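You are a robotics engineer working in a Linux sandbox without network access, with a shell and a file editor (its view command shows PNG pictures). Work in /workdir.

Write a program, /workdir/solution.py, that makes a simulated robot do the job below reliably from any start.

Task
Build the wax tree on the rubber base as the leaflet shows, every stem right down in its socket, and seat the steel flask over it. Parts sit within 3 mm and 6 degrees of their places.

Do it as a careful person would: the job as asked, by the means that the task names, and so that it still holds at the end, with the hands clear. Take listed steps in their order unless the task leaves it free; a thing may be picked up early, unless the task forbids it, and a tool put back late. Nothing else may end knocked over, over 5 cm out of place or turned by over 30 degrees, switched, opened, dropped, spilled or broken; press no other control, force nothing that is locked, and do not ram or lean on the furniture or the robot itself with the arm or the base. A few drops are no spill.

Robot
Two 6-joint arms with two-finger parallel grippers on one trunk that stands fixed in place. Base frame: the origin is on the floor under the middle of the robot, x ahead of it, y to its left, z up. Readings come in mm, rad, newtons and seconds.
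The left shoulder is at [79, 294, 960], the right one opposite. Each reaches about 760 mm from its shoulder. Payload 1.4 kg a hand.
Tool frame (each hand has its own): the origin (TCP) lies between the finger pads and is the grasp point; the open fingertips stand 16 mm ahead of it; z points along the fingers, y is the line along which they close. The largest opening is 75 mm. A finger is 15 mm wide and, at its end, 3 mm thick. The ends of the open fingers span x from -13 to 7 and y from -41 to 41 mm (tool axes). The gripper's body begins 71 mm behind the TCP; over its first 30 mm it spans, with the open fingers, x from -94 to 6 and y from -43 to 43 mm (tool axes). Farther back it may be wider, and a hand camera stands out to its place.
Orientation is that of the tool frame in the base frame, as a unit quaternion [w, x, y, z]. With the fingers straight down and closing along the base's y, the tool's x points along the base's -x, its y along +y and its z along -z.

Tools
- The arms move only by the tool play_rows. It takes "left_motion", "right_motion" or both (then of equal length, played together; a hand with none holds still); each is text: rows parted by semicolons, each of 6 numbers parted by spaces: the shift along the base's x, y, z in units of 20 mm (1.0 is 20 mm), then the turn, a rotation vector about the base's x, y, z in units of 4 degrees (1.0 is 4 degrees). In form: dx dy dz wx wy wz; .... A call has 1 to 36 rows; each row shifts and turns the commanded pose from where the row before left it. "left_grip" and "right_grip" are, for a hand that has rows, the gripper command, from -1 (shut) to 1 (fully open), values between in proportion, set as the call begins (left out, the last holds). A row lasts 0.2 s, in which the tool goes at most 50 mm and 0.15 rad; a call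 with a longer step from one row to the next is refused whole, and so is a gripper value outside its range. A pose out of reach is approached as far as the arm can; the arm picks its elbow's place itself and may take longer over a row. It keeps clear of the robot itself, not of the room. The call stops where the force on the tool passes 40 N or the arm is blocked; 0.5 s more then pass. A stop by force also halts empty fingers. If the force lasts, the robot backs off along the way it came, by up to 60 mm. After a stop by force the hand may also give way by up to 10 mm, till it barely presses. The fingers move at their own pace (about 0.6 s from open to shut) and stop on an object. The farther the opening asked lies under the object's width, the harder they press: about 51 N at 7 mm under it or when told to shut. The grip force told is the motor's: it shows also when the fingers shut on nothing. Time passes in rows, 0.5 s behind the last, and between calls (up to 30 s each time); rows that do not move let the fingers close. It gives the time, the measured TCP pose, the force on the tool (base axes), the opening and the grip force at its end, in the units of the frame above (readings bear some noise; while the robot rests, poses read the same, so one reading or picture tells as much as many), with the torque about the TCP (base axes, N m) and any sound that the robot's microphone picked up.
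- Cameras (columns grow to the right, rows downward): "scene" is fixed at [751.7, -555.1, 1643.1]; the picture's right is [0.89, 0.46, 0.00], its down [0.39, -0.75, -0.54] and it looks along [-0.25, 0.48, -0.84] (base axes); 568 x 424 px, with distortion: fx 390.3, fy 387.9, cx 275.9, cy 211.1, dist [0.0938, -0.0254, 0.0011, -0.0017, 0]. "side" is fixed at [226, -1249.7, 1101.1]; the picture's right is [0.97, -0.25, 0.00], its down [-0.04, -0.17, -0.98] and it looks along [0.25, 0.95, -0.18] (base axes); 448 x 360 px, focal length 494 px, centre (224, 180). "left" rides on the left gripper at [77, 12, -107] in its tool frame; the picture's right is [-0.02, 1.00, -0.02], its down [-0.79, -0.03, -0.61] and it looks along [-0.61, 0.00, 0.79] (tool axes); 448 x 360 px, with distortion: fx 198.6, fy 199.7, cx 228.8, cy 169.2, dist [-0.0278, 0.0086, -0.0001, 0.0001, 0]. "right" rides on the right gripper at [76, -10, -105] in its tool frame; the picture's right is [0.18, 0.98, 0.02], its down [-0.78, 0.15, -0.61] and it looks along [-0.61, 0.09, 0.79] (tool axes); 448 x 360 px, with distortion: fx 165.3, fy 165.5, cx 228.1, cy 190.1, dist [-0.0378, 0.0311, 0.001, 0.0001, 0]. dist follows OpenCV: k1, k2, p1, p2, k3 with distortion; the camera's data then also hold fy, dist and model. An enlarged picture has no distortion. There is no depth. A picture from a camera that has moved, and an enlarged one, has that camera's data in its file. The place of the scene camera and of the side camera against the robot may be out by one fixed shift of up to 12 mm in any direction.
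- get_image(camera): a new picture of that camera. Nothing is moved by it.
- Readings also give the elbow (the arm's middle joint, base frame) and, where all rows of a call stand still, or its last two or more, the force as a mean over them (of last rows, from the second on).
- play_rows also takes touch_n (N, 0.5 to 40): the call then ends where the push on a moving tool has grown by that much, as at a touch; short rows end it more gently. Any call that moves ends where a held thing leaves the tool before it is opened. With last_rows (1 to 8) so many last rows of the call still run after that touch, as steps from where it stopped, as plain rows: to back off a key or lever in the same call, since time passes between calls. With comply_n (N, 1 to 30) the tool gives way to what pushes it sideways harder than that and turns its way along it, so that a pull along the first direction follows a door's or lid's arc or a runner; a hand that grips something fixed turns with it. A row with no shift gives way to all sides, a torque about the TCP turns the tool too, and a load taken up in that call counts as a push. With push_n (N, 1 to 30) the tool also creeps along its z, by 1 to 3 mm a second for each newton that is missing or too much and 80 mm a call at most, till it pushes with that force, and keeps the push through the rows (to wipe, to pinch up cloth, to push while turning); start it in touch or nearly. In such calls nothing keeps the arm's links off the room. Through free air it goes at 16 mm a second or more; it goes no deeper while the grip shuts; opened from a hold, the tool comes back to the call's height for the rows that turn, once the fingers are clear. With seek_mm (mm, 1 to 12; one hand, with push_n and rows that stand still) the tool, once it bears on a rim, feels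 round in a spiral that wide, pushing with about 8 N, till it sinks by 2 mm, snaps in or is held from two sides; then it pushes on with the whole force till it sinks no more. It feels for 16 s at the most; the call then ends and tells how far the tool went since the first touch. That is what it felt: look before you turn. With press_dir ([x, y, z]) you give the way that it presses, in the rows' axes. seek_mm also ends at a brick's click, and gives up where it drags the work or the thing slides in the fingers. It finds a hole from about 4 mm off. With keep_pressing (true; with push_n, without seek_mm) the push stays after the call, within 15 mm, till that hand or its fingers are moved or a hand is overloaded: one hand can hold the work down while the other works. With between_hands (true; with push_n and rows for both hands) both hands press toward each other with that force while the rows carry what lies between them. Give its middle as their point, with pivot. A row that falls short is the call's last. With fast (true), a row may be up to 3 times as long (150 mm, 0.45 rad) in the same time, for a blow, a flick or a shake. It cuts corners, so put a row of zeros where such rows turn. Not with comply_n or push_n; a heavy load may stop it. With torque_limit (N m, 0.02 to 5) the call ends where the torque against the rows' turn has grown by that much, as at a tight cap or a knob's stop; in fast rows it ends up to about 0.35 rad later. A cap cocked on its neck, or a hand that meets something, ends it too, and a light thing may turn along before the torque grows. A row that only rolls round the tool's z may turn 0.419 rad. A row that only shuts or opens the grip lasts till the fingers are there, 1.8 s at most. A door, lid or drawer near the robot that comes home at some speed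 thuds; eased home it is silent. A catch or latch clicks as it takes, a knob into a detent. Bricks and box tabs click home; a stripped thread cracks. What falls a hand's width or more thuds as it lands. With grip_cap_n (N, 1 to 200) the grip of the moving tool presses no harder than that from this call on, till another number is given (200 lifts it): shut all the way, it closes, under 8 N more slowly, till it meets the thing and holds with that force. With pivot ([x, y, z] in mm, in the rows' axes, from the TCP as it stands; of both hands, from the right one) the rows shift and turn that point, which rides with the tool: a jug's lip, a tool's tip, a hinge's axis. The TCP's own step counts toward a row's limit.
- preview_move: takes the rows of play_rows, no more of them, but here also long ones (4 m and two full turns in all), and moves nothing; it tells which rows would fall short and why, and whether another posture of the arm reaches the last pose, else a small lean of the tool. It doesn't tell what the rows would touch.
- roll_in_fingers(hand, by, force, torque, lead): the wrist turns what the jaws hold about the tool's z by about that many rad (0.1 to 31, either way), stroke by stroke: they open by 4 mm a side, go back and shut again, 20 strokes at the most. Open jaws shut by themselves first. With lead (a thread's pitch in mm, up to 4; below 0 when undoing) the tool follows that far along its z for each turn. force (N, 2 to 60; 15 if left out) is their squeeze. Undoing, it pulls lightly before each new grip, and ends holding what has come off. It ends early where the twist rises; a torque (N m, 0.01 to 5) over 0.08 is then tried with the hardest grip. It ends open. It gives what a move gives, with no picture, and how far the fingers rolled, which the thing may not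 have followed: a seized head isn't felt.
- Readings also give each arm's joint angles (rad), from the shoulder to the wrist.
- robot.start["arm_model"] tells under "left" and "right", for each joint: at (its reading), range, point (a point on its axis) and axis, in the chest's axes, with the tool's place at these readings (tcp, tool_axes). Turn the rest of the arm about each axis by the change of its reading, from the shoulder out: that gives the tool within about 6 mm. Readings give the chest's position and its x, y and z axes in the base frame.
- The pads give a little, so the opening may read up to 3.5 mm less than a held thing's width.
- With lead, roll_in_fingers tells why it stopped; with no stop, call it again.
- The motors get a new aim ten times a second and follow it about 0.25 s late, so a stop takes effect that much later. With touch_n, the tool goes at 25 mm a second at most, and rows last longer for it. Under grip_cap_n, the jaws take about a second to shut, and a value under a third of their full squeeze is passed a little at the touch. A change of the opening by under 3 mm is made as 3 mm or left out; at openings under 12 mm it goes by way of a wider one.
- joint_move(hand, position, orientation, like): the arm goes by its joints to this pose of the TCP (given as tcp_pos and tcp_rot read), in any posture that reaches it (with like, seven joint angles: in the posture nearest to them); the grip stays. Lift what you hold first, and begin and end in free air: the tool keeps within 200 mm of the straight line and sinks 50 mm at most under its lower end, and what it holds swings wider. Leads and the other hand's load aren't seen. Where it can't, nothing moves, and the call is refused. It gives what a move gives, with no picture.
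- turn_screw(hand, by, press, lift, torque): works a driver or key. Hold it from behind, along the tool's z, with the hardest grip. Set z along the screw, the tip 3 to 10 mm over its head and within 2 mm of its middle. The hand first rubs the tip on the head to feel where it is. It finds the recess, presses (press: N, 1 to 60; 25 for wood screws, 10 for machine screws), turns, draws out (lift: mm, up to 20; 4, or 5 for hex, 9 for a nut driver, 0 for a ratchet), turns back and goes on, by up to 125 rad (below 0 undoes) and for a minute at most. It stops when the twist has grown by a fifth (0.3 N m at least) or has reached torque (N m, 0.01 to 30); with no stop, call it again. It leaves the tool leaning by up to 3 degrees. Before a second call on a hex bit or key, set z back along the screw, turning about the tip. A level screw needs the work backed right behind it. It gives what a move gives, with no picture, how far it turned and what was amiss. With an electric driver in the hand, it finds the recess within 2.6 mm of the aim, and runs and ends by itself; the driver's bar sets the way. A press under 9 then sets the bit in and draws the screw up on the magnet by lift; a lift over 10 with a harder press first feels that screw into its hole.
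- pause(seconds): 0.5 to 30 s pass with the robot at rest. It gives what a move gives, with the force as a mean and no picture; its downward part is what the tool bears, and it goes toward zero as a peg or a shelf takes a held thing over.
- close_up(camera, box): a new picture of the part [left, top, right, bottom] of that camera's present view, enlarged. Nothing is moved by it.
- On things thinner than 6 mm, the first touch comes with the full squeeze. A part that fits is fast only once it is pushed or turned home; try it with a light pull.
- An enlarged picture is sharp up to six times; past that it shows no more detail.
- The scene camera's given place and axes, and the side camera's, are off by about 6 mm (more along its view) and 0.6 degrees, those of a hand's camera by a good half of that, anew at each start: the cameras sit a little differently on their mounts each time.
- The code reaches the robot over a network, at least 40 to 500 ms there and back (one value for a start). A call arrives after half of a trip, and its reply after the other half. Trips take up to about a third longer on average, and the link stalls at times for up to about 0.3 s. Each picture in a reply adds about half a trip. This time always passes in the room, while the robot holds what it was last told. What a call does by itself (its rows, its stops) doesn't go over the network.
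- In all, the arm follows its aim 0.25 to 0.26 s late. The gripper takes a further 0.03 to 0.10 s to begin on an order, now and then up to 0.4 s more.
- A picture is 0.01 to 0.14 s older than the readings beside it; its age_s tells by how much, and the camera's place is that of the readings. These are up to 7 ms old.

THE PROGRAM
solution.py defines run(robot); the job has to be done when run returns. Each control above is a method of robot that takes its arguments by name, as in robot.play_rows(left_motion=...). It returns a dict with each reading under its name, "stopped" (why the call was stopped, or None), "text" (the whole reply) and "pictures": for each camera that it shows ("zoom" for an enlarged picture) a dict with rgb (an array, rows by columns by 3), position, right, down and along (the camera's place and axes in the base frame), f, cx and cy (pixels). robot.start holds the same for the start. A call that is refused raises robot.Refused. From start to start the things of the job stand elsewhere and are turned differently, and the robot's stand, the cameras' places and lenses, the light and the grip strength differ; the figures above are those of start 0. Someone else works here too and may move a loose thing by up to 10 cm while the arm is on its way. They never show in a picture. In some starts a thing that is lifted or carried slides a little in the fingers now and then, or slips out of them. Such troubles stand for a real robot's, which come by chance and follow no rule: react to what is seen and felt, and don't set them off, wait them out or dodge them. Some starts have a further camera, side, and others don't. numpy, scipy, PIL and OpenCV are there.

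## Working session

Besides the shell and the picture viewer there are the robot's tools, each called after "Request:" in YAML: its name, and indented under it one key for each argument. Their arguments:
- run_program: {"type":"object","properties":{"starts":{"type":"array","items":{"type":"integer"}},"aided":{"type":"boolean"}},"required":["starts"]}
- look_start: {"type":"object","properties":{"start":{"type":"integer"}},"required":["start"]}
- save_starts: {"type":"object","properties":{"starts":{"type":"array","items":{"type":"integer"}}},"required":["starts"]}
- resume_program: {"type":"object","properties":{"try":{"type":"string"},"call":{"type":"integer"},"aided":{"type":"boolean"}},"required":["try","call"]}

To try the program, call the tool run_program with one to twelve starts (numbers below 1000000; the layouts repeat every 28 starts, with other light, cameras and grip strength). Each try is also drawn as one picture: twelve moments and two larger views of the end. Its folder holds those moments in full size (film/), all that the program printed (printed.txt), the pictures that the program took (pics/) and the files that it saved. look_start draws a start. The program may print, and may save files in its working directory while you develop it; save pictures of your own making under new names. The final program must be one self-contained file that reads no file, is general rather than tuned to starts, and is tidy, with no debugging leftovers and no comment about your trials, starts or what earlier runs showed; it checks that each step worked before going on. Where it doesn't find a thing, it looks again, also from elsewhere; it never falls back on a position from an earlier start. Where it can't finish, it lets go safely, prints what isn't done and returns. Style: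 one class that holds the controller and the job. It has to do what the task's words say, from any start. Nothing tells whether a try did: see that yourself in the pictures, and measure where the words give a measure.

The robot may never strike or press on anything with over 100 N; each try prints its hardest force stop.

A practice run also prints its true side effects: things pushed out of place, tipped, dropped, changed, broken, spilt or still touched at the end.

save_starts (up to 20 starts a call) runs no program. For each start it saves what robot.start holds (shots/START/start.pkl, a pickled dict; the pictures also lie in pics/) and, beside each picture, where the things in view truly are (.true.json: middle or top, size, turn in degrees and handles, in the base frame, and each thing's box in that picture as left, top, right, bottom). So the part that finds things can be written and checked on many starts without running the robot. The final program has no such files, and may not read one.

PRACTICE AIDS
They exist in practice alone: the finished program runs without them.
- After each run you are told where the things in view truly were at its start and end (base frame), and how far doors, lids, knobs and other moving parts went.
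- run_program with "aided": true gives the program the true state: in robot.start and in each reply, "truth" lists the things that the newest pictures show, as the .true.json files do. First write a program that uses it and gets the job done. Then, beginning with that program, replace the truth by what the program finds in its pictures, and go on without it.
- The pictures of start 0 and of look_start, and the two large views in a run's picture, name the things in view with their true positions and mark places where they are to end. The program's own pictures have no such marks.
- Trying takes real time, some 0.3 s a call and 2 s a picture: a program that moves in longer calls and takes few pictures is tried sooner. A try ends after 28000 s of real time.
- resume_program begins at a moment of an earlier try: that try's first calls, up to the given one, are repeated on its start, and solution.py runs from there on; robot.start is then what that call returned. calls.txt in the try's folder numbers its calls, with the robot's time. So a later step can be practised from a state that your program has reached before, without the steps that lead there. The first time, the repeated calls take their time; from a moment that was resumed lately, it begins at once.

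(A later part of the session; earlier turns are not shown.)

```bash
cd /workdir && cat src/a_geom.py src/b_kinds.py src/c_vision.py
```

```text
import contextlib
import copy
import functools
import itertools
import types

import cv2
import numpy as np
from scipy.linalg import block_diag
from scipy.optimize import linear_sum_assignment
from scipy.spatial import ConvexHull, KDTree
from scipy.spatial.transform import Rotation

DEG = np.pi / 180
X, Y, Z = np.eye(3)
Record = type("Record", (types.SimpleNamespace,), {"__eq__": object.__eq__, "__hash__": object.__hash__})


# ---------------------------------------------------------------- rigid motions

def unit(v):
    return v / np.maximum(np.linalg.norm(v, axis=-1, keepdims=True), 1e-12)


def skew(v):
    return np.array([[0, -v[2], v[1]], [v[2], 0, -v[0]], [-v[1], v[0], 0]])


def pose(R=np.eye(3), p=(0, 0, 0)):
    T = np.eye(4)
    T[:3, :3], T[:3, 3] = R, p
    return T


def shift(p):
    return pose(p=p)


def turn(w):
    """The pose that turns by a rotation vector."""
    return pose(cv2.Rodrigues(np.array(w, float))[0])


def rotvec(T):
    return Rotation.from_matrix(T[..., :3, :3]).as_rotvec()


def inverse(T):
    return np.linalg.inv(T)


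def apply(T, points):
    """Points moved by one pose, or by each of several poses."""
    return np.asarray(points) @ np.swapaxes(T[..., :3, :3], -1, -2) + (T[:3, 3] if T.ndim == 2 else T[:, None, :3, 3])


def nudge(T, twist):
    """T moved by a small shift and turn that are given in its own axes."""
    return T @ shift(twist[:3]) @ turn(twist[3:])


def difference(A, B):
    """The nudge that takes A to B."""
    T = inverse(A) @ B
    return np.r_[T[:3, 3], rotvec(T)]


def adjoint(T):
    R = T[:3, :3]
    return np.block([[R, skew(T[:3, 3]) @ R], [np.zeros((3, 3)), R]])


def between(A, B, share):
    """The pose that lies this share of the straight way from A to B."""
    R = turn(share * rotvec(B @ inverse(A)))[:3, :3] @ A[:3, :3]
    return pose(R, A[:3, 3] + share * (B[:3, 3] - A[:3, 3]))


def gap(A, B):
    """Distance (mm) and angle (rad) between two poses."""
    return np.linalg.norm(A[:3, 3] - B[:3, 3]), np.linalg.norm(rotvec(A @ inverse(B)))


def spread(mm, degrees, T=np.eye(4)):
    """Covariance of a pose T from its standard deviations along and about the axes that T is given in."""
    root = np.kron(np.eye(2), T[:3, :3].T) * np.r_[np.ones(3) * mm, np.ones(3) * degrees * DEG]
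    return root @ root.T


# ---------------------------------------------------------------- shapes

def loft(loops, hollow=False):
    """Closed surface through loops of points: capped, or joined end to end if hollow."""
    loops = np.asarray(loops, float)
    k, n = loops.shape[:2]
    faces = []
    for a, i in itertools.product(range(k if hollow else k - 1), range(n)):
        b, j = (a + 1) % k, (i + 1) % n
        faces += [(a * n + i, a * n + j, b * n + j), (a * n + i, b * n + j, b * n + i)]
    if not hollow:
        last = (k - 1) * n
        for i in range(1, n - 1):
            faces += [(0, i + 1, i), (last, last + i, last + i + 1)]
    points, faces = loops.reshape(-1, 3), np.array(faces)
    return points, faces if np.linalg.det(points[faces]).sum() > 0 else faces[:, ::-1]


def lathe(profile, sides, T=np.eye(4), hollow=False, oval=1.0):
    """A (radius, height) profile turned about z. With 4 sides the radius is half a square's width."""
    angle = (np.arange(sides) + 0.5) * 2 * np.pi / sides
    circle = np.c_[np.cos(angle), oval * np.sin(angle), 0 * angle] / np.cos(np.pi / sides) ** (1 if sides == 4 else 0.5)
    return loft([apply(T, r * circle + z * Z) for r, z in profile], hollow)


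def cuboid(low, high):
    corners = [(low[0], low[1]), (high[0], low[1]), (high[0], high[1]), (low[0], high[1])]
    return loft([[(x, y, z) for x, y in corners] for z in (low[2], high[2])])


def mesh(*solids):
    """Joins solids and lists each edge with its two faces."""
    starts = np.cumsum([0] + [len(points) for points, _ in solids])
    points = np.vstack([points for points, _ in solids])
    faces = np.vstack([faces + start for (_, faces), start in zip(solids, starts)])
    corners = points[faces]
    normals = unit(np.cross(corners[:, 1] - corners[:, 0], corners[:, 2] - corners[:, 0]))
    owner = {(f[i], f[(i + 1) % 3]): k for k, f in enumerate(faces.tolist()) for i in range(3)}
    edges = np.array([(a, b, k, owner[b, a]) for (a, b), k in owner.items() if a < b])
    bend = np.sum(normals[edges[:, 2]] * normals[edges[:, 3]], axis=1)
    edges, bend = edges[bend < 0.99999], bend[bend < 0.99999]
    middle = (points.min(0) + points.max(0)) / 2
    return Record(points=points, faces=faces, normals=normals, edges=edges, sharp=bend < np.cos(38 * DEG),
                  middle=middle, radius=np.linalg.norm(points - middle, axis=1).max())


@functools.lru_cache
def studs(shape, spacing):
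    """Points spread evenly over a shape's surface."""
    points = [shape.points]
    for corners in shape.points[shape.faces]:
        n = int(np.ptp(corners, axis=0).max() / spacing * 1.5) + 1
        points.append(np.array([(i, j, n - i - j) for i in range(n + 1) for j in range(n + 1 - i)]) @ corners / n)
    points = np.vstack(points)
    points = points[np.argsort(-np.linalg.norm(points - shape.middle, axis=1))]
    tree, keep = KDTree(points), np.ones(len(points), bool)
    for i, point in enumerate(points):
        if keep[i]:
            keep[tree.query_ball_point(point, 0.8 * spacing)] = False
            keep[i] = True
    return points[keep]


# ---------------------------------------------------------------- the parts (mm)

SOCKETS = [turn(k * 90 * DEG * Z) @ shift([15.11, 0, 13.64]) @ turn(35 * DEG * Y) for k in range(4)]
SOCKET_DEPTH = 7.5
HUB_HEIGHT = 34.0
BASE_HEIGHT = 22.0
SPRUE_LENGTH = 121.0
SPRUE_DEPTH = 16.0
RACK_HEIGHT = 17.0
DISH_HEIGHT = 6.2
FINGER = np.array([(-71, -94, 26), (-66, -94.7, 26), (-52, -58.3, 25.5), (-25, -34.8, 13.7), (-10.2, -22.7, 7.7),
                   (14, -4.5, 3.2), (16, -2, 2.7)])  # at each z: the least x and the thickness


def pinches(places, width, spots, cost=0.0, rough=False, opening=19.0, hover=0.0, press=0.0, angles=range(0, 360, 10)):
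    """Grips that close along the y of each place, coming from some angles round it with the fingers wider by opening.

    spots lists where on the pads (x, z) the place may lie, and at what cost. A rough grip is good for fetching a thing
    but not for fitting it. The fingers are lined up by hover over the grip, then lowered and pressed on the bench by press.
    """
    return [Record(T=place @ turn(angle * DEG * Y) @ shift([-x, 0, -z]), width=width, opening=opening, cost=cost + extra, rough=rough, hover=hover, press=press)
            for place in places for angle in angles for x, z, extra in spots]


def wall(radius, height, angles=(0,)):
    """Places on a round wall, facing in and out."""
    return [turn(angle * DEG * Z) @ shift([0, radius, height]) @ turn(flip * Z) for angle in angles for flip in (0, np.pi)]


def rest(T=np.eye(4), holder=0.0, wobble=0.3, rise=0.3):
    """A way to lie on the bench, or to stand in a holder of some height, give or take some degrees and mm."""
    return Record(T=T, holder=holder, wobble=wobble, doubt=spread((15, 15, rise), (wobble, wobble, 12), T))


def falls(shape, twins):
    """The ways in which a part may come to lie when it is dropped, on the bench or on something low."""
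    corners, downs = shape.points[shape.faces], []
    points = shape.points - np.average(corners.sum(1) / 4, axis=0, weights=np.linalg.det(corners))
    for down in sorted(ConvexHull(points).equations[:, :3], key=lambda down: (points @ down).max()):
        tipped = unit(down + 0.35 * unit(np.cross(down, shape.normals[::3] + 0.01)))
        if (points @ tipped.T).max(0).min() > (points @ down).max() - 0.02 and all((twins[:, :3, :3] @ other @ down).max() < 0.95 for other in downs):
            downs.append(down)
            yield rest(pose(Rotation.align_vectors([-Z], [down])[0].as_matrix(), (7 + (shape.points @ down).max()) * Z), wobble=8, rise=8)


def table(grips):
    return Record(**{key: np.array([vars(grip)[key] for grip in grips]) for key in vars(grips[0])})


def define(name, colour, solids, grips, rests, spacing, folds, squeeze, catch, length=0.0, play=None, rolls=()):
    """A kind of part, with the ways to grip it and the ways in which it may lie on the bench.

    folds is its symmetry about z and squeeze the grip (N) that suits it. Its tip lies by length under
    its origin, and finds its way into a seat from as far off as catch. There it can still move by play.
    """
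    shape, twins = mesh(*solids), np.array([turn(2 * np.pi * k / folds * Z) for k in range(folds)])
    kind = Record(name=name, colour=colour, shape=shape, studs=studs(shape, spacing), twins=twins, rests=rests, falls=[*falls(shape, twins), *rolls],
                  squeeze=squeeze, catch=catch, play=play, tip=-length * Z, stem=6.5 - length if length else -np.inf, grips=table(grips))
    for way in kind.rests + kind.falls:
        half = 180 / (folds if abs(way.T[2, 2]) > 0.95 else 1)
        way.yaws = (np.arange(half, 3 * half, 15) % (2 * half) - half) * DEG
        hidden = np.array([-np.inf, -np.inf, way.holder - way.T[2, 3] if way.holder else -np.inf])
        way.seen = Record(colour=colour, stem=kind.stem, shape=mesh(*[(np.maximum(points, hidden + 0.01 * points * Z), faces) for points, faces in solids]))
    return kind


def on_pad(points):
    """How far inside the edge of the pads some points of the tool's frame lie."""
    x, _, z = np.transpose(points)
    return np.min([7 - x, 0.8 * (x - np.interp(z, *FINGER.T[:2])), 16 - z, z + 10], axis=0)


def define_ring(name, colour, radius, width, rounding, head=(), head_width=0.0):
    """A ring pattern: its middle is the origin, its stem points down z, and y goes through its hole."""
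    length = radius + 13
    corners = [(radius - rounding, 1), (8.65 + rounding, 1), (8.65 + rounding, -1), (radius - rounding, -1)]
    profile = [(r + rounding * np.cos(angle), side * (width / 2 - rounding) + rounding * np.sin(angle))
               for k, (r, side) in enumerate(corners) for angle in (k + np.arange(4) / 3) * 90 * DEG]
    solids = [lathe(profile, 32, turn(90 * DEG * X), hollow=True), *head,
              lathe([(1.17, -length), (1.47, 0.3 - length), (1.47, 1 - radius)], 12)]
    grips = pinches([pose()], width, [(5, 14, 0), (10, 11, 0.2), (2.5, 13, 0.1), (0, 15, 0.3), (4, 18, 0.8), (-4, 18, 1.2), (3, 21, 1.8)])
    if head:  # a head that is caught by the pads' edge is shot out like a pip
        depths = [on_pad(apply(inverse(grip.T), head[0][0])) for grip in grips]
        grips = ([grip for grip, depth in zip(grips, depths) if depth.max() < -2]
                 + [Record(**vars(grip) | {"width": head_width}) for grip, depth in zip(grips, depths) if depth.mean() > 3.3])
    top = max(points[:, 2].max() for points, _ in solids)
    for (angle, outer), side in itertools.product([(angle, radius) for angle in range(-30, 46, 15)] + [(-90, top)], (90, -90)):
        place = turn(angle * DEG * Y) @ shift((outer + 7) / 2 * X) @ turn(side * DEG * Z)
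        grips += pinches([place], outer - 7, [(-1, 14, 0.3), (2, 13.8, 0), (5, 14.5, 0.3), (7.8, 13.6, 2)], 1 + outer - radius + 4 * (angle > 30), True, 10.5, hover=9)
    stem = shift((4.5 - length) * Z)
    for grip in pinches([stem @ turn(angle * DEG * Y) @ turn(90 * DEG * Z) for angle in (-12, 0, 12)], 3, [(-1, 14.5, 0), (2.5, 14.5, 0), (6, 14.8, 0)],
                        0, True, 12, hover=9, press=1.5):
        grip.T = shift(-np.clip(3.5 + on_pad(apply(inverse(grip.T), solids[0][0])).max(), 0, 2.5) * Z) @ grip.T  # keeps the pads off the ring
        grips.append(grip)
    grips += pinches([stem @ turn(angle * DEG * Z) for angle in range(0, 180, 20)], 3, [(1.5, 11, 0)], 1, True, 12, angles=range(0, 360, 15))
    lean = max(head_width - width, 0) / 4 / radius
    rests = [rest(shift((width / 2 + radius * lean) * Z) @ turn((90 * DEG - lean) * X), wobble=1.5),
             rest(shift((length + 7) * Z), RACK_HEIGHT, 2, 1.5)]
    if head:
        rests.append(rest(shift(head[-1][0][:, 2].max() * Z) @ turn(np.pi * X)))
    rolls = [rest(shift((radius + 7) * Z) @ turn(angle * DEG * Y), wobble=10, rise=8) for angle in range(65, 181, 23)]
    return define(name, colour, solids, grips, rests, spacing=3, folds=2, squeeze=20, catch=1.0, length=length, rolls=rolls)


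SIGNET = define_ring("signet ring", "green", 11.45, 6.1, 0.9, head_width=10.8, head=[
    lathe([(6.45, 10.27), (6.95, 10.77), (6.95, 12.95), (6.45, 13.45)], 20, oval=0.777)])
BAND = define_ring("wide band", "blue", 10.93, 7.9, 0.7)
SOLITAIRE = define_ring("solitaire", "purple", 10.35, 3.95, 0.6, head_width=6.7, head=[
    lathe([(2.95, 10.3), (3.35, 10.7), (3.35, 11.9)], 12),
    *[lathe([(0.65, 11.4), (0.65, 14.6)], 6, turn(k * 60 * DEG * Z) @ shift(2.6 * X)) for k in range(6)]])
HUB = define("hub", "red",
             [lathe([(8.05, 0), (8.05, HUB_HEIGHT), (6.0, HUB_HEIGHT), (5.15, 33.15), (5.15, 0)], 4, hollow=True),
              *[lathe([(3.57, -11), (3.57, 0), (2.45, 0), (1.6, -0.85), (1.6, -8)], 16, T) for T in SOCKETS]],
             pinches([shift(28 * Z)], 16.1, [(1, 9, 0), (1, 14, 1.5)])
             + pinches([shift(30.5 * Z) @ turn(a * DEG * Z) for a in range(0, 90, 15)], 22, [(2, 14, 0)], 3, True, hover=9, angles=np.arange(0, 360, 1.5)), [rest()],
             spacing=3.5, folds=4, squeeze=8, catch=1.3, play=spread(0.15, (0.5, 0.5, 1.5)))
SPRUE = define("sprue", "red", [lathe([(4.15, 0), (4.95, 0.8), (4.95, SPRUE_LENGTH - 1.45), (3.5, SPRUE_LENGTH)], 4)],
               [grip for z, cost in ((70, 0), (90, 0.3), (110, 0.8))
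                for grip in pinches([shift(z * Z)], 9.9, [(-2, 3, 0), (1, 12, 1.5)], cost)],
               [rest(shift(4.95 * Z) @ turn(90 * DEG * X) @ shift(-60 * Z)), rest(shift(8 * Z), 28, 1, 1.5)],
               spacing=5, folds=4, squeeze=20, catch=0.9, play=spread((0.2, 0.2, 0.4), 1.2))
BASE = define("base", "black",
              [lathe([(56, 0.8), (56, 20), (53, 20), (50.5, 17.3), (50.5, DISH_HEIGHT), (22, DISH_HEIGHT), (13, BASE_HEIGHT)], 64),
               lathe([(5.05, BASE_HEIGHT - 1), (5.05, BASE_HEIGHT + 0.02)], 4)],
              pinches(wall(53.2, 16.5, range(0, 90, 15)), 5.5, [(1, 9, 0)]), [rest()],
              spacing=7, folds=4, squeeze=200, catch=5)
FLASK = define("flask", "steel", [lathe([(50, 0), (50, 150), (48, 150), (48, 0)], 64, hollow=True)],
               pinches(wall(49, 140), 2, [(-1, 5, 0)]) + pinches(wall(47.7, 142), 4, [(2, 2, 5)]) + pinches(wall(47, 148), 6, [(1.5, -2, 0)], rough=True, angles=range(0, 360, 4)), [rest()],
               spacing=10, folds=24, squeeze=200, catch=2)
TIERS = (SIGNET, BAND, SOLITAIRE)
PARTS = (BASE, FLASK, SPRUE) + 3 * (HUB,) + 4 * TIERS


def make_seat(kind, parent, T, depth, clear=0.0):
    """A part's place on another. It goes in by depth, and is clear of the tree when lifted by clear."""
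    return Record(kind=kind, parent=parent, T=T, depth=depth, clear=max(clear, depth))


@functools.cache
def sprue_seat(base):
    return make_seat(SPRUE, base, shift((BASE_HEIGHT - SPRUE_DEPTH) * Z), SPRUE_DEPTH)
< truncated lines 294-339 >
...array(picture["rgb"].shape[1::-1]))


def view_of(picture, camera, scale=1):
    view = lens_of(picture)
    view.f, view.centre, view.size = scale * view.f, scale * (view.centre + 0.5) - 0.5, scale * view.size
    view.image = cv2.GaussianBlur(cv2.resize(picture["rgb"], tuple(view.size)).astype(np.float32), (0, 0), 0.7)
    view.camera, view.tints, view.fields = camera, {}, {}
    view.rgb = cv2.resize(picture["rgb"], tuple(view.size))  # DEV
    return view


def tint(view, colour):
    """How much each pixel looks like a wax colour: above 0 where it does."""
    if colour not in view.tints:
        r, g, b = np.moveaxis(np.log(view.image + 12), 2, 0)
        view.tints[colour] = {"red": lambda: np.minimum(r - g - 0.3, r - g - 0.8 * np.abs(g - b - 0.03) - 0.24),
                              "green": lambda: np.minimum(g - r - 0.3, 2 * (g - b)),
                              "blue": lambda: np.minimum(np.minimum(b - g - 0.12, b - r - 0.35), 2 * (g - r)),
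                              "purple": lambda: np.minimum(b - g - 0.15, 2 * (r - g))}[colour]()
    return view.tints[colour]


def pixels(view, points):
    """Where points, given in the camera's frame, show in the picture."""
    return view.f * points[..., :2] / np.maximum(points[..., 2:], 1.0) + view.centre


def in_view(view, points, border=0.0):
    uv = pixels(view, points) / view.size
    return (points[..., 2] > 30) & ((uv > border) & (uv < 1 - border)).all(-1)


def shows_colour(view, colour, points):
    column, row = np.clip(np.rint(pixels(view, points)), 0, view.size - 1).astype(int).T
    return tint(view, colour)[row, column] > -0.05


def rays(view, uv):
    xy = (np.atleast_2d(uv) - view.centre) / view.f
    return np.c_[xy, np.ones(len(xy))]


def first_hits(triangles, directions):
    """For each ray from the origin, one over how far along it the first triangle is met; 0 for none."""
    planes = np.cross(np.roll(triangles, -1, 1), np.roll(triangles, -2, 1))
    volume = np.sum(planes[:, 0] * triangles[:, 0], axis=1)
    facing = volume < -1e-6
    a, b, c = np.moveaxis(planes[facing] / volume[facing, None, None], 1, 0).astype(np.float32) @ directions.T.astype(np.float32)
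    return np.where((a >= 0) & (b >= 0) & (c >= 0), a + b + c, 0).max(0, initial=0)


def nearness(triangles, directions):
    """For each ray of a camera the inverse depth of the first triangle that it meets, 0 for none."""
    ahead = triangles[..., 2].min(1) > 1
    flat = triangles[..., :2] / np.maximum(triangles[..., 2:], 1)
    beside = ((flat.min(1) > directions[:, :2].max(0)) | (flat.max(1) < directions[:, :2].min(0))).any(1)
    return first_hits(triangles[~(ahead & beside)], directions)


def visible_share(points, eyes, scenery):
    """For each of many eyes, the share of some points that the scenery does not hide."""
    triangles = np.vstack([apply(item.T, item.shape.points)[item.shape.faces] for item in scenery])
    return np.mean([first_hits(triangles - point, eyes - point) < 1 for point in points], axis=0)


def nearest_few(points, focus):
    return points[np.argsort(np.linalg.norm(points - focus, axis=1))[np.arange(9) ** 2]]


def occluders(scenery, eye, middle, radius, colour=None):
    """Triangles, in the frame of a camera at eye, of what shows near a ball; and whether they have this colour."""
    back = inverse(eye)
    centres = apply(back, [middle] + [item.middle for item in scenery])
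    cones = np.arcsin(np.minimum(np.array([radius] + [item.radius for item in scenery]) / np.linalg.norm(centres, axis=1), 1))
    near = np.arccos(np.clip(unit(centres) @ unit(centres[0]), -1, 1)) < cones + cones[0]
    return [(apply(back @ item.T, item.shape.points)[item.shape.faces], item.colour == colour)
            for item in itertools.compress(scenery, near[1:])]


def prop(shape, T, colour="", owner=None):
    """An item of scenery: something that may hide a thing."""
    return Record(shape=shape, T=T, colour=colour, owner=owner, middle=apply(T, shape.middle),
                  radius=shape.radius * np.linalg.norm(T[:3, 0]))


def contour(view, shape, T, others=(), creases=True, step=3.0):
    """Points along the visible edges of a shape at pose T in the camera's frame.

    others lists (triangles, has the same colour) of what else is in view. Points of the outline,
    where the colour ends, are told from those on inner edges; their normals point outwards.
    A face that is seen at a glancing angle mirrors the room, so its colour can't be counted on.
    """
    points = apply(T, shape.points)
    facing = -np.sum((shape.normals @ T[:3, :3].T) * unit(points[shape.faces[:, 0]]), axis=1)
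    left, right = facing[shape.edges[:, 2:]].T > 0
    mirrors = (facing > 0) & (facing < 0.4)
    glancing = mirrors[shape.edges[:, 2:]].any(1) & shape.sharp
    chosen = ((left != right) | (left & shape.sharp & (creases | glancing))) & (points[shape.edges[:, :2], 2].min(1) > 20)
    ends = np.where(left[chosen, None], shape.edges[chosen, :2], shape.edges[chosen, 1::-1])
    along = np.diff(pixels(view, points[ends]), axis=1)[:, 0]
    length = np.linalg.norm(along, axis=1)
    total = np.cumsum(length)
    marks = np.arange(step / 2, length.sum() - 1e-6, max(min(step, length.sum() / 120), 1.2, length.sum() / 900))
    index = np.searchsorted(total, marks)
    share = ((total[index] - marks) / length[index])[:, None]
    ends, glancing = ends[index], glancing[chosen][index]
    local = share * shape.points[ends[:, 0]] + (1 - share) * shape.points[ends[:, 1]]
    normal = unit(along[index][:, ::-1] * [-1, 1])
    seen = apply(T, local)
    uv = pixels(view, seen)
    keep = ((uv > 3) & (uv < view.size - 4)).all(1)
    outline = np.zeros(len(uv), bool)
    if keep.any():
        probes = rays(view, np.vstack([uv[keep] + k * normal[keep] for k in (0.3, 2.5, -2.5)]))
        limit = 1 / (seen[keep, 2] - 0.6)
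        own = nearness(points[shape.faces], probes[:2 * keep.sum()]).reshape(2, -1)
        visible, free = own[0] < limit, own[1] == 0
        for triangles, alike in others:
            near = nearness(triangles, probes).reshape(3, -1)
            visible &= near.max(0) < limit
            free &= (near[1] == 0) | (not alike)
        outline[keep] = free
        glancing[keep] |= free & (nearness(points[shape.faces[mirrors & (facing < 0.3)]], probes[2 * keep.sum():]) > 0)
        keep[keep] = visible & (free | creases | glancing[keep])
    return Record(local=local[keep], uv=uv[keep], normal=normal[keep], outline=outline[keep], glancing=glancing[keep],
                  ends=ends[keep], share=share[keep],  # DEV
                  )


def image_motion(view, T, local):
    """How the pixels of a shape's points move with a nudge of its pose: (points, 2, 6)."""
    seen = apply(T, local)
    lens = np.zeros((len(seen), 2, 3))
    lens[:, 0, 0] = lens[:, 1, 1] = 1
    lens[:, :, 2] = -seen[:, :2] / seen[:, 2:]
    sliding = (lens * (view.f / seen[:, 2, None, None])) @ T[:3, :3]
    return np.concatenate([sliding, np.cross(local[:, None], sliding)], axis=2)


def find_edges(view, colour, edge, reach):
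    """For each contour point: how far along its normal the picture has that edge, and whether it has one."""
    steps = np.arange(-reach - 3, reach + 3.1, 0.5)
    grid = (edge.uv[:, None] + steps[:, None] * edge.normal[:, None]).astype(np.float32)

    def sample(image):
        return cv2.remap(image, grid, None, cv2.INTER_CUBIC, borderMode=cv2.BORDER_REPLICATE)

    colours = sample(view.image)
    change = (colours[:, 7:-3] - colours[:, 3:-7]) / (colours[:, 5:-5].mean(2, keepdims=True) + 25)
    strength = np.linalg.norm(change, axis=2)
    worth = np.minimum(strength / 0.25, 1) * (strength > 0.05)
    if colour == "black":
        worth[edge.outline] *= (change[edge.outline].sum(2) > 0.2) * np.minimum(colours[edge.outline, 10:].mean(2) / 140, 1) ** 2
    elif colour != "steel":
        wax = sample(tint(view, colour))
        inside, outside = wax[:, :-10], wax[:, 10:]
        ends_here = (inside - outside > 0.06) & (outside < 0.05) & (inside + 0.6 * np.maximum(inside - outside - 0.1, 0) > -0.3)
        may_end = (outside < 0.05) & (np.maximum.accumulate(inside, axis=1) > outside + 0.03)
        worth[edge.outline] *= np.where(edge.glancing[:, None], may_end, ends_here * np.minimum(inside - outside, 0.4))[edge.outline]
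    before, here, after = strength[:, :-2], strength[:, 1:-1], strength[:, 2:]
    steps = steps[6:-6]
    worth = worth[:, 1:-1] * ((here >= before) & (here > after)) * np.exp(-0.5 * (steps / reach) ** 2)
    pick = np.arange(len(worth)), worth.argmax(1)
    curve = np.minimum(before[pick] - 2 * here[pick] + after[pick], -1e-6)
    return steps[pick[1]] + np.clip(0.25 * (before[pick] - after[pick]) / curve, -0.3, 0.3), worth[pick] > 0


def fit_pose(view, kind, guess, doubt, others=(), twist=np.zeros(6), first_reach=9):
    """Pulls a shape's edges onto those of the picture, starting from a guess with covariance doubt.

    The fit's proof is 1 if a ring's stem shows where it should, and -1 if only the rest of the ring does.
    """
    state = np.r_[twist, 0.0]  # the last entry is how much the lens fattens the outline
    prior = np.zeros((7, 7))
    prior[:6, :6], prior[6, 6] = doubt, 0.25 ** 2
    for reach in [reach for reach in (20, 14, 9, 5, 3, 2, 1.5) if reach <= first_reach]:
        T = nudge(guess, state[:6])
        edge = contour(view, kind.shape, T, [(triangles * T[2, 3] / guess[2, 3], alike) for triangles, alike in others], reach <= 3 or kind.colour == "steel")
        if len(edge.uv) < 15:
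            return None
        offset, found = find_edges(view, kind.colour, edge, reach)
        target = edge.uv + (offset + GLARE * edge.outline)[:, None] * edge.normal
        for width in (1.0, 0.6, 0.35, 0.3):
            T = nudge(guess, state[:6])
            slope = np.c_[np.einsum("ni,nij->nj", edge.normal, image_motion(view, T, edge.local)), edge.outline]
            miss = np.sum((target - pixels(view, apply(T, edge.local))) * edge.normal, 1) - state[6] * edge.outline
            weight = found / (1 + (miss / (width * reach)) ** 2) ** 2 / max(1.0, reach / 3) ** 2
            weight *= np.where(edge.outline, 1.0, 0.5)
            info = slope.T @ (weight[:, None] * slope)
            state = prior @ np.linalg.solve(np.eye(7) + info @ prior, slope.T @ (weight * miss) + info @ state)
    good = found & (np.abs(miss) < 1.0)
    judged = edge.outline if edge.outline.sum() >= 15 and kind.colour != "steel" else np.ones_like(good)
    tip = judged & (edge.local[:, 2] < kind.stem)  # the stem alone tells how a ring is turned
    stem = found[tip] | shows_colour(view, kind.colour, apply(T, edge.local[tip] * Z)) if tip.any() else found[tip]
    body, stem_share = np.sum(good & judged & ~tip) / max(np.sum(judged & ~tip), 1), (stem.sum() + 3) / (len(stem) + 3)
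    quality = min(good[judged].mean(), 0.3 + stem_share)
    proof = int(stem.sum() >= 6 and stem_share > 0.55) - int(len(stem) >= 12 and stem.mean() < 0.2 and body > 0.72)
    return Record(guess=guess, twist=state[:6], T=nudge(guess, state[:6]), support=good.sum(), quality=quality, proof=proof,
                  score=quality + good.mean() + 0.15 * proof,
                  stem=stem,  # DEV
                  edge=edge, target=target, good=good, weight=weight, miss=miss, slope=slope, bias=state[6],  # DEV
                  info=info[:6, :6] - np.outer(info[6, :6], info[6, :6]) / (info[6, 6] + 1 / prior[6, 6]))


def plain_area(view, rows, columns, hue_weight):
    """Mask of the area without edges in which most of some pixels lie."""
    smooth = cv2.GaussianBlur(view.image, (0, 0), 2)
    shade = np.dstack([np.log(smooth + 15), cv2.GaussianBlur(np.log(smooth + 80) @ np.float32([-hue_weight, hue_weight, 0]), (0, 0), 2.5)])
    slopes = np.hypot(cv2.Sobel(shade, cv2.CV_32F, 1, 0), cv2.Sobel(shade, cv2.CV_32F, 0, 1)) / 8
    ridges = slopes[..., 3] * (slopes[..., 3] > 0.7 * cv2.dilate(slopes[..., 3], np.ones((7, 7))))
    slope = np.maximum(np.linalg.norm(slopes[..., :3], axis=2), ridges)
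    areas = cv2.connectedComponents(cv2.erode((slope < 0.014).astype(np.uint8), np.ones((7, 7))), connectivity=4)[1]
    chosen = 1 + np.bincount(areas[rows, columns], minlength=2)[1:].argmax()
    return cv2.dilate((areas == chosen).astype(np.uint8), np.ones((13, 13)))


def edge_field(view, colour):
    """The direction of the picture's outlines at half size; for steel, as the doubled angle."""
    if colour not in view.fields:
        plain = colour in ("black", "steel")
        image = np.log(view.image.mean(2) + 20) * -4 if plain else np.clip(4 * tint(view, colour), -0.6, 0.6)
        image = cv2.GaussianBlur(cv2.resize(image, None, fx=0.5, fy=0.5, interpolation=cv2.INTER_AREA), (0, 0), 0.7)
        field = -(cv2.Sobel(image, cv2.CV_32F, 1, 0) + 1j * cv2.Sobel(image, cv2.CV_32F, 0, 1))
        if colour == "steel":
            field = field ** 2 / (np.abs(field) + 1e-6)
        field /= np.abs(field) + 0.7
        view.fields[colour] = cv2.GaussianBlur(np.dstack([field.real, field.imag]).astype(np.float32), (0, 0), 1.0)
    return view.fields[colour]


def slide_outline(view, kind, guess, doubt, others=()):
    """Slides a shape's outline over the picture; gives the best match and the nudge that explains it."""
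    edge = contour(view, kind.shape, guess, others, kind.colour == "steel", step=5.0)
    if len(edge.uv) < 10:
        return -1.0, np.zeros(6)
    motion = image_motion(view, guess, edge.local).mean(0)
    wander = motion @ doubt @ motion.T + 4 * np.eye(2)
    reach = int(min(2 * np.sqrt(wander.diagonal().max()), 130)) + 1
    direction = edge.normal @ [1, 1j]
    direction = direction ** 2 if kind.colour == "steel" else direction * edge.outline / max(edge.outline.mean(), 0.1)
    cell = (edge.uv / 2).astype(int)
    low, high = cell.min(0), cell.max(0) + 1
    template = np.zeros((*(high - low)[::-1], 2), np.float32)
    np.add.at(template, tuple((cell - low).T[::-1]), np.c_[direction.real, direction.imag] / len(cell))
    field = np.pad(edge_field(view, kind.colour), ((reach, reach + 1), (reach, reach + 1), (0, 0)))
    match = cv2.matchTemplate(field[low[1]:high[1] + 2 * reach, low[0]:high[0] + 2 * reach], template, cv2.TM_CCORR)
    moves = 2.0 * np.dstack(np.meshgrid(*[np.arange(-reach, reach + 1)] * 2)).reshape(-1, 2)
    match = match.ravel() - 0.008 * np.sum(moves @ np.linalg.inv(wander) * moves, axis=1)
    return match.max(), doubt @ motion.T @ np.linalg.solve(wander, moves[match.argmax()])


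def search_pose(view, kind, guesses, doubt, others=(), tries=3):
    """The best fit of a shape among several guesses at its pose, or None."""
    slid = sorted(((*slide_outline(view, kind, T, doubt, others), T) for T in guesses), key=lambda s: -s[0])
    fits = [fit_pose(view, kind, T, doubt, others, twist) for match, twist, T in slid[:tries] if match > 0.05]
    return max(filter(None, fits), key=lambda fit: fit.score, default=None)
```

```bash
cd /workdir && sed -n '138,200p' src/b_kinds.py; sed -n 1,12p src/c_vision.py; cat src/f_look.py
```

```text
@functools.cache
def sprue_seat(base):
    return make_seat(SPRUE, base, shift((BASE_HEIGHT - SPRUE_DEPTH) * Z), SPRUE_DEPTH)


@functools.cache
def hub_seat(sprue, tier):
    height = SPRUE_DEPTH + tier * HUB_HEIGHT
    return make_seat(HUB, sprue, shift(height * Z), SPRUE_LENGTH - height)


@functools.cache
def ring_seats(hub, kind):
    return [make_seat(kind, hub, T @ shift(-kind.tip - SOCKET_DEPTH * Z), SOCKET_DEPTH) for T in SOCKETS]


@functools.cache
def flask_seat(base):
    return make_seat(FLASK, base, shift(DISH_HEIGHT * Z), 14, 132)


def cheapest(kind, grips, costs):
    """The best of a kind's grips in a table of costs by twin and grip."""
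    twin, k = np.unravel_index(costs.argmin(), costs.shape)
    return Record(**{key: column[k] for key, column in vars(grips).items()} | {"T": kind.twins[twin] @ grips.T[k]})


@functools.lru_cache
def fingers(width, margin=0):
    """The two fingers at an opening, in the tool's frame, with a margin round the pads."""
    hollows = (4.8, 4.8, 2.5, 1.3, 0, 0, 0)
    return mesh(*[loft([[(x, side * (width / 2 + y), z) for x, y in ((7 + margin, inner), (7 + margin, outer), (least, outer), (least, inner))]
                        for (z, least, outer), inner in zip(FINGER + margin * np.array([1, -0.7, 0.3]), hollows)]) for side in (1, -1)])


@functools.lru_cache
def holder(height):
    """The wood round a part that stands in a holder."""
    return mesh(cuboid((-21, -21, 0), (21, 21, height)))


# ---------------------------------------------------------------- finding a shape's pose in a picture

GLARE = 0.25  # pixels by which a bright background eats into an outline


def lens_of(picture):
    return Record(f=picture["f"], centre=np.array([picture["cx"], picture["cy"]]) - 0.5,
                  size=np.array(picture["rgb"].shape[1::-1]))


def view_of(picture, camera, scale=1):
    view = lens_of(picture)
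    # ------------------------------------------------------------ looking

    def photograph(self, camera, box, scale=1):
        reply = self.robot.close_up(camera=camera.name, box=[round(edge) for edge in box])
        return view_of(reply["pictures"]["zoom"], camera, scale)

    def zoom_on(self, camera, points, margin):
        """An enlarged picture of some points with a margin (mm) round them, or None if the camera misses them."""
        lens, seen = camera.lens, apply(inverse(self.world(camera)), points)
        seen = seen[in_view(lens, seen)]
        if len(seen) <= len(points) / 4:
            return None
        uv = pixels(lens, seen)
        size = np.ptp(uv, axis=0) + 2 * margin * lens.f / seen[:, 2].mean()
        half = np.clip((size / lens.size).max(), 1 / 6, 1) * lens.size / 2
        centre = np.clip((uv.min(0) + uv.max(0)) / 2, half, lens.size - half)
        return self.photograph(camera, np.r_[centre - half, centre + half])

    def scenery(self, camera=None):
        """The parts and their holders; for a camera, also the arms. Only its own fingers are just where they are believed."""
        items = [prop(thing.kind.shape, self.world(thing), thing.kind.colour, thing) for thing in self.known()]
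        items += [prop(holder(thing.rest.holder), self.bench.T @ shift(thing.T[:3, 3] * [1, 1, 0]), "wood", thing)
                  for thing in self.known() if thing.parent is self.bench and thing.rest.holder]
        for arm in self.arms if camera else ():
            items += self.arm_scenery(arm, arm.q, 0 if camera is arm.camera else 2.5)
        return items

    def scenery_round(self, focus):
        """What may hide a point on the bench or on the tree; small parts that are farther off count as balls."""
        items = [item for item in self.scenery() if not item.owner or item.owner.parent not in self.arms]
        return [item if item.radius > 30 or np.linalg.norm(item.middle - focus) < 70 else prop(BALL, pose(0.8 * item.radius * np.eye(3), item.middle))
                for item in items]

    def arm_scenery(self, arm, q, margin):
        body = bulk(arm, q, 0, 0)
        return ([prop(fingers(arm.width, margin), body.T[0], "black", arm), prop(PALM_SHAPE, body.T[0], "black")]
                + [prop(BALL, pose(radius * np.eye(3), centre), "black") for centre, radius in zip(body.balls[0], body.radii)])

    def looks(self, thing):
        """As much of a part as shows where it is now."""
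        return thing.rest.seen if thing.parent is self.bench else thing.kind

    def in_the_way(self, camera, frame, kind):
        return occluders([item for item in self.scenery(camera) if item.owner is not frame], self.world(camera),
                         apply(self.world(frame), kind.shape.middle), kind.shape.radius + 5, kind.colour)

    def shown(self, camera, thing):
        """The share of a part that is in a camera's view, with nothing known in front of it."""
        points = apply(self.relation(thing, camera)[0], thing.kind.studs)
        hidden = [first_hits(triangles, points) > 1 for triangles, _ in self.in_the_way(camera, thing, thing.kind)]
        return np.mean(in_view(camera.lens, points, 0.01) & ~np.any(hidden, axis=0))

    def measure(self, view, frame, kind, slack=0.12, least=0.6):
        """Fits a shape where it is expected in a picture and learns from that. Tells whether it was there.

        A small shape's size tells little of its distance, and a ring seen from the front little
        of its tilt; that is left to a second camera.
        """
        guess, J = self.relation(frame, view.camera)
        depth = np.outer(*2 * [np.r_[guess[:3, 3] @ guess[:3, :3], 0, 0, 0] / kind.shape.radius])
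        noise = spread(slack, 30 * slack / kind.shape.radius) + 0.2 ** 2 * depth
        doubt = J @ self.doubt @ J.T + noise
        noise += depth * (0.1 if kind.colour in ("black", "steel") else 2)
        if kind.stem > -np.inf and abs(unit(guess[:3, 3]) @ guess[:3, 1]) > 0.88:
            noise += spread(0, (8, 0, 8))
        others, before = self.in_the_way(view.camera, frame, kind), self.belief()
        fit = search_pose(view, kind, [guess], doubt, others)
        if fit and fit.quality < 0.75:
            self.learn(J, noise, fit.info, (np.linalg.inv(doubt) + fit.info) @ fit.twist)
            moved = self.in_the_way(view.camera, frame, kind)  # what hides the shape may be off along with it
            self.return_to(before)
            fits = [fit_pose(view, kind, guess, doubt, *start) for start in ((moved, fit.twist), (others, 0 * fit.twist), (others, 0 * fit.twist, 20))]
            fit = max(filter(None, fits + [fit]), key=lambda fit: fit.quality)
        self.last_fit, self.last_doubt = fit, doubt  # DEV
        frame.proof = fit.proof if fit else 0
        if not fit or fit.quality < least or fit.support < 20 or fit.twist @ np.linalg.solve(doubt, fit.twist) > (50 if getattr(frame, "sure", True) else 18):
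            return False
        self.learn(J, noise, fit.info, (np.linalg.inv(doubt) + fit.info) @ fit.twist)
        return True

    def is_new_side(self, camera, thing):
        """Whether a camera sees a part from another side than the one that it was found from."""
        return unit(self.world(camera)[:3, 3] - self.middle(thing)) @ unit(thing.witness - self.middle(thing)) < np.cos(15 * DEG)

    def track(self, view, thing):
        """Measures a part, allowing that it was moved if it fits badly where it was."""
        doubt = self.doubt.copy()
        for amount, least in ((0, 0.75), (4, 0.75), (0, 0.6), (2, 0.6)):
            self.unsettle(thing, amount)
            if self.measure(view, thing, self.looks(thing), least=least):
                thing.sure |= self.is_new_side(view.camera, thing)
                return True
            self.doubt = doubt.copy()
        return False

    def picture_of(self, camera, things):
        doubts = [J[:3] @ self.doubt @ J[:3].T for _, J in (self.relation(thing, camera) for thing in things)]
        return self.zoom_on(camera, np.vstack([self.surface(thing) for thing in things]), 5 + 1.5 * np.sqrt(max(map(np.trace, doubts))))

    def look(self, camera, things):
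        """Takes one picture of some things and tells for each whether it was seen where expected."""
        view = self.picture_of(camera, things)
        return np.array([bool(view) and self.track(view, thing) for thing in things])

    def best_pose(self, thing, poses, marks):
        """Which of some poses of a part explains best how both hands' cameras show some parts. Those like the first are preferred."""
        points, scores = np.vstack([self.surface(mark) for mark in marks]), np.array([gap(T, poses[0])[1] for T in poses]) * (0.1 - 0.15 * len(marks))
        views = [self.zoom_on(arm.camera, points, 20) for arm in self.arms]
        for view, mark, (k, thing.T) in itertools.product(filter(None, views), marks, enumerate(poses)):
            fit = search_pose(view, self.looks(mark), [self.relation(mark, view.camera)[0]], spread(5, 4), self.in_the_way(view.camera, mark, mark.kind))
            scores[k] += fit.score if fit else 0
        thing.T = poses[0]
        log("  turn", scores[0].round(2), scores.argmax(), scores.max().round(2), np.median(scores).round(2))  # DEV
        return poses[scores.argmax() if scores.max() > scores[0] + 0.1 else 0]

    def check_turn(self, thing):
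        """Tries all turns of a part on the bench; the base is judged by the tree that it carries."""
        spot, tree = shift(thing.T[:3, 3]), self.carried_by(thing)[-5:]
        poses = [spot @ turn(yaw * Z) @ inverse(spot) @ thing.T for yaw in (np.arange(0, 360, 10) * DEG if tree else thing.rest.yaws)]
        if thing.kind in TIERS and thing.rest in thing.kind.falls:
            poses += [thing.T @ turn(angle * DEG * Y) for angle in range(15, 360, 15)]
        best = self.best_pose(thing, poses, tree or [thing])
        if best is not poses[0]:
            self.assume(thing, self.bench, best, thing.rest.doubt)

    def find_in_hand(self, arm):
        """Tries where a part may have slid to in the fingers. Tells whether it is seen there."""
        thing, pads = arm.load, shift(10 * Z)
        axes = [Y, X, Z, unit(X + Z), unit(X - Z)] if arm.grip.rough else [Y]
        poses = [thing.T] + [pads @ turn(angle * DEG * axis) @ inverse(pads) @ thing.T for axis in axes for angle in (-12, 12, -24, 24, -36, 36)]
        if thing.kind in TIERS:
            pivot = pads if arm.grip.rough else shift(thing.T[:3, 3])
            poses += [pivot @ turn(angle * DEG * thing.T[:3, 1]) @ inverse(pivot) @ thing.T for angle in range(15, 360, 15)]
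        best = self.best_pose(thing, poses, [thing])
        self.assume(thing, arm, best, spread((5, 1, 5), (3, 8, 3), best))
        return any([self.look(watcher.camera, [thing])[0] for watcher in (arm, arm.other)])

    def read_hole(self, camera):
        """Finds how the base is turned from the dark corners of its square hole. Tells whether they showed."""
        view = self.zoom_on(camera, self.surface(self.base), 8)
        if not view or not self.track(view, self.base):
            return False
        radius, angle = np.meshgrid((5.4, 5.8, 6.2, 6.6), np.arange(0, 360, 5) * DEG)
        ring = np.dstack([radius * np.cos(angle), radius * np.sin(angle), 0 * angle + BASE_HEIGHT])
        shade = cv2.remap(view.image.mean(2), pixels(view, apply(self.relation(self.base, camera)[0], ring)).astype(np.float32), None, cv2.INTER_CUBIC)
        wave = np.mean((shade - shade.mean()) * np.exp(4j * angle)) / (shade.std() + 1e-6)
        log("  hole", abs(wave), np.angle(wave) / 4 / DEG)  # DEV
        if abs(wave) < 0.3:
            return False
        self.relabel(self.base, turn(np.angle(wave) / 4 * Z))
        self.loosen(self.base, spread(0, (0, 0, 2)))
        return self.track(view, self.base)

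    def look_at_fingers(self, camera, arm):
        shape = fingers(arm.width)
        view = self.zoom_on(camera, apply(arm.T, shape.points[shape.points[:, 2] > -30]), 15)
        return bool(view) and self.measure(view, arm, Record(shape=shape, colour="black", stem=-np.inf), 0.5)

    # ------------------------------------------------------------ searching the bench

    def missing(self, kind):
        return [thing for thing in self.things if thing.kind is kind and not thing.found]

    def rests(self, kind):
        """The ways in which a missing part may lie. The sprue stands in its holder till it is handled."""
        fallen = kind not in (BASE, FLASK) and any(thing.handled for thing in self.missing(kind))
        return kind.rests + kind.falls if fallen else kind.rests[kind is SPRUE:]

    def on_bench(self, view, uv, height):
        """Where the rays through some pixels come to a height over the bench."""
        eye = self.world(view.camera)
        ways = rays(view, uv) @ eye[:3, :3].T
        return eye[:3, 3] + ways * (self.bench.T[2, 3] + height - eye[2, 3]) / np.minimum(ways[:, 2:], -1e-3)

    def within_reach(self, points):
        distance = np.min([np.linalg.norm((points - arm.foot)[..., :2], axis=-1) for arm in self.arms], axis=0)
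        return (distance < 820) & (points[..., 0] > 150) & (np.abs(points[..., 1]) < 620)

    def spot_by_outline(self, view, kind):
        """Pixels where a picture looks most like a big round part on the bench."""
        back, found, spots = inverse(self.world(view.camera)), [], []
        for place in BENCH_GRID[::14, ::14][self.within_reach(BENCH_GRID[::14, ::14])]:
            guess = back @ self.bench.T @ shift(place)
            if in_view(view, apply(guess, kind.shape.middle)):
                match, twist = slide_outline(view, kind, guess, spread((30, 30, 5), 0))
                found.append((match, pixels(view, apply(nudge(guess, twist), kind.shape.middle))))
        for match, uv in sorted(found, key=lambda item: -item[0]):
            if match > 0.12 and all(np.linalg.norm(uv - other) > 25 for other in spots):
                spots.append(uv)
        return spots[:3]

    def spot_by_colour(self, view, kind):
        """Pixels where a picture has a patch of a part's colour and size that nothing known explains."""
        back, spots = inverse(self.world(view.camera)), []
        mask = cv2.morphologyEx((tint(view, kind.colour) > 0).astype(np.uint8), cv2.MORPH_CLOSE, np.ones((3, 3)))
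        for thing in self.known():
            seen = apply(back, self.surface(thing))
            if thing.kind.colour in (kind.colour, "purple") and seen[:, 2].min() > 30:
                hull = cv2.convexHull(np.rint(pixels(view, seen)).astype(np.int32))
                cv2.polylines(cv2.fillConvexPoly(mask, hull, 0), [hull], True, 0, 3)
        for *corner, width, height, area in cv2.connectedComponentsWithStats(mask)[2][1:]:
            uv = np.add(corner, [width / 2, height / 2])
            place = self.on_bench(view, uv, kind.shape.radius)[0]
            scale = apply(back, place)[2] / view.f
            if self.within_reach(place) and 0.65 < np.hypot(width, height) * scale / kind.shape.radius < 4 and area * scale ** 2 > 25:
                spots.append(uv)
        return spots

    def identify(self, view, kind, places):
        """Checks in a close picture whether a missing part is there, and takes it into the filter if so.

        places tells where its middle would be for each of its ways to rest.
        """
        eye, fits = self.world(view.camera), []
        others = occluders(self.scenery(view.camera), eye, places[0], kind.shape.radius + 15, kind.colour)
        for rest, place in zip(self.rests(kind), places):
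            poses = [turn(yaw * Z) @ rest.T for yaw in rest.yaws]
            poses = [inverse(eye) @ shift(place - apply(T, rest.seen.shape.middle)) @ T for T in poses]
            doubt = rest.doubt * np.outer(*2 * [[0, 0, 0, 1, 1, 1]]) + spread(np.sqrt(self.doubt[2, 2] * (kind.shape.radius / 90) ** 2 + 40), 1)
            fits.append((search_pose(view, rest.seen, poses, doubt, others), rest))
        fit, rest = max(fits, key=lambda pair: pair[0].quality + 0.07 * pair[0].proof - 0.004 * pair[1].wobble if pair[0] else 0)
        self.last_fit = fit  # DEV
        if not fit or fit.quality < 0.72:
            return False
        thing, T = self.missing(kind)[0], inverse(self.bench.T) @ eye @ fit.T @ inverse(rest.T)
        if rest in kind.rests:
            T = shift(T[:3, 3] * [1, 1, 0]) @ turn(np.arctan2(T[1, 0], T[0, 0]) * Z)
        self.assume(thing, self.bench, T @ rest.T, rest.doubt)
        taken = [self.middle(other) for other in self.known()]
        taken += [mistake.place for mistake in self.mistakes if mistake.kind is kind and np.linalg.norm(mistake.witness - eye[:3, 3]) < 40]
        thing.rest, thing.witness, thing.found = rest, eye[:3, 3], True
        thing.found = self.measure(view, thing, rest.seen) and all(np.linalg.norm(place - self.middle(thing)) > 15 for place in taken)
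        return thing.found

    def cross_check(self, camera):
        """Looks at the parts that have shown from one side only. One that does not show from here too, or is counted twice, was a mistake."""
        plain = self.in_plain_view(camera)
        for thing in [thing for thing in self.known() if thing.parent is self.bench]:
            real = thing.sure or thing not in plain or not self.is_new_side(camera, thing) or self.look(camera, [thing])[0]
            if not real or any(other.kind is thing.kind and gap(self.world(other), self.world(thing))[0] < 12 for other in self.known(thing)):
                log("MISTAKE", thing.kind.name, self.middle(thing).round(), real)  # DEV
                self.lose(thing)

    def chart(self, view):
        """Notes where a picture shows the bare bench or rack: nothing stands there, nor between there and the camera."""
        T = self.relation(self.bench, view.camera)[0]
        seen = apply(T, BENCH_GRID + LEVELS[:, None, None, None] * Z)
        shows = in_view(view, seen) & (np.sum(seen ** 2, axis=-1) < 2.8 * view.f * (seen @ T[:3, 2]) ** 2 / inverse(T)[2, 3])
        column, row = np.moveaxis(np.clip(pixels(view, seen), 0, view.size - 1).astype(int), -1, 0)
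        distances = {thing: np.linalg.norm((BENCH_GRID - thing.T[:3, 3])[..., :2], axis=-1)
                     for thing in self.known() if thing.parent is self.bench and thing.sure and thing.rest in thing.kind.rests}
        for level, radius in enumerate((90, 30)):
            near = [distance < radius for thing, distance in distances.items() if thing.rest.holder == LEVELS[level]]
            near = shows[level] & np.any(near if level else near + [self.bare > 0], axis=0)
            if near.sum() > 8 * radius:
                top = plain_area(view, row[level, near], column[level, near], 0 if level else 9)
                self.bare += shows[0] & (top[row[0], column[0]] > level)
                free = (shows & (cv2.morphologyEx(top, cv2.MORPH_CLOSE, np.ones((19, 19)))[row, column] > 0))[level:]
                self.unseen = np.minimum(self.unseen, np.where(free.any(0), LEVELS[level + free.argmax(0)], LEVELS[-1]))
        for thing, distance in distances.items():
            under = distance < (28 if thing.rest.holder else min(thing.kind.shape.radius, 54) + 10)
            self.unseen[under], self.bare[under] = thing.rest.holder, 0 if thing.rest.holder else 2
        self.clutter = self.unseen * ~beyond_front_edge(self.bare > 1) if np.sum(self.bare > 1) > 3000 else self.unseen

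    def scan(self, camera):
        """Searches all that a camera sees for the parts that are missing, and charts the bench."""
        size, tried = camera.lens.size, []

        def follow_up(view, kind, spots):
            for uv in spots:
                places = [self.on_bench(view, uv, apply(rest.T, rest.seen.shape.middle)[2])[0] for rest in self.rests(kind)]
                if self.missing(kind) and all(kind is not other or np.linalg.norm(places[0] - there) > 8 for other, there in tried):
                    tried.append((kind, places[0]))
                    close = self.zoom_on(camera, places, kind.shape.radius + 12)
                    if close:
                        self.identify(close, kind, places)

        if self.get_bearings(camera, 5):
            self.cross_check(camera)
        whole = self.photograph(camera, np.r_[0, 0, size], 2)
        for kind in (BASE, FLASK):
            if self.missing(kind):
                follow_up(whole, kind, self.spot_by_outline(whole, kind))
        for corner in sorted(itertools.product((0, 0.3, 0.6), repeat=2), key=lambda corner: -corner.count(0.3)):
            kinds = [kind for kind in (*TIERS, HUB, SPRUE) if self.missing(kind)]
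            probes = size * (corner + np.array(list(itertools.product((0.05, 0.2, 0.35), repeat=2))))
            if kinds and self.within_reach(self.on_bench(whole, 2 * probes, 0)).any():
                tile = self.photograph(camera, np.r_[size * corner, size * corner + 0.4 * size])
                for kind in kinds:
                    follow_up(tile, kind, self.spot_by_colour(tile, kind))
        self.chart(whole)

    def in_plain_view(self, camera):
        """The parts on the bench that a camera should see well, those first that look largest."""
        sizes = {thing: thing.kind.shape.radius * camera.lens.f / np.linalg.norm(self.relation(thing, camera)[0][:3, 3]) for thing in self.known()}
        return [thing for thing in sorted(sizes, key=sizes.get, reverse=True)
                if thing.parent is self.bench and sizes[thing] > 5.5 and self.shown(camera, thing) > 0.75]

    def get_bearings(self, camera, count):
        """Ties a camera to the bench by a few parts, and tells whether that worked.

        A part may be taken for its neighbour, so each is tried as the first till most of the others agree.
        """
        things = self.in_plain_view(camera)
        things.sort(key={thing: sum(other.kind is thing.kind for other in things[:k]) for k, thing in enumerate(things)}.get)
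        sights = [(view, thing) for thing in things[:count] if (view := self.picture_of(camera, [thing]))]
        before = best = self.belief()
        most = len(sights) > 1
        for first in range(len(sights)):
            if most < 0.7 * len(sights):
                self.return_to(before)
                agreed = sum(self.track(*sight) for sight in sights[first:] + sights[:first])
                most, best = (agreed, self.belief()) if agreed > most else (most, best)
        self.return_to(best)
        log("  bearings", camera.name, most, len(sights))  # DEV
        return most > 1
```

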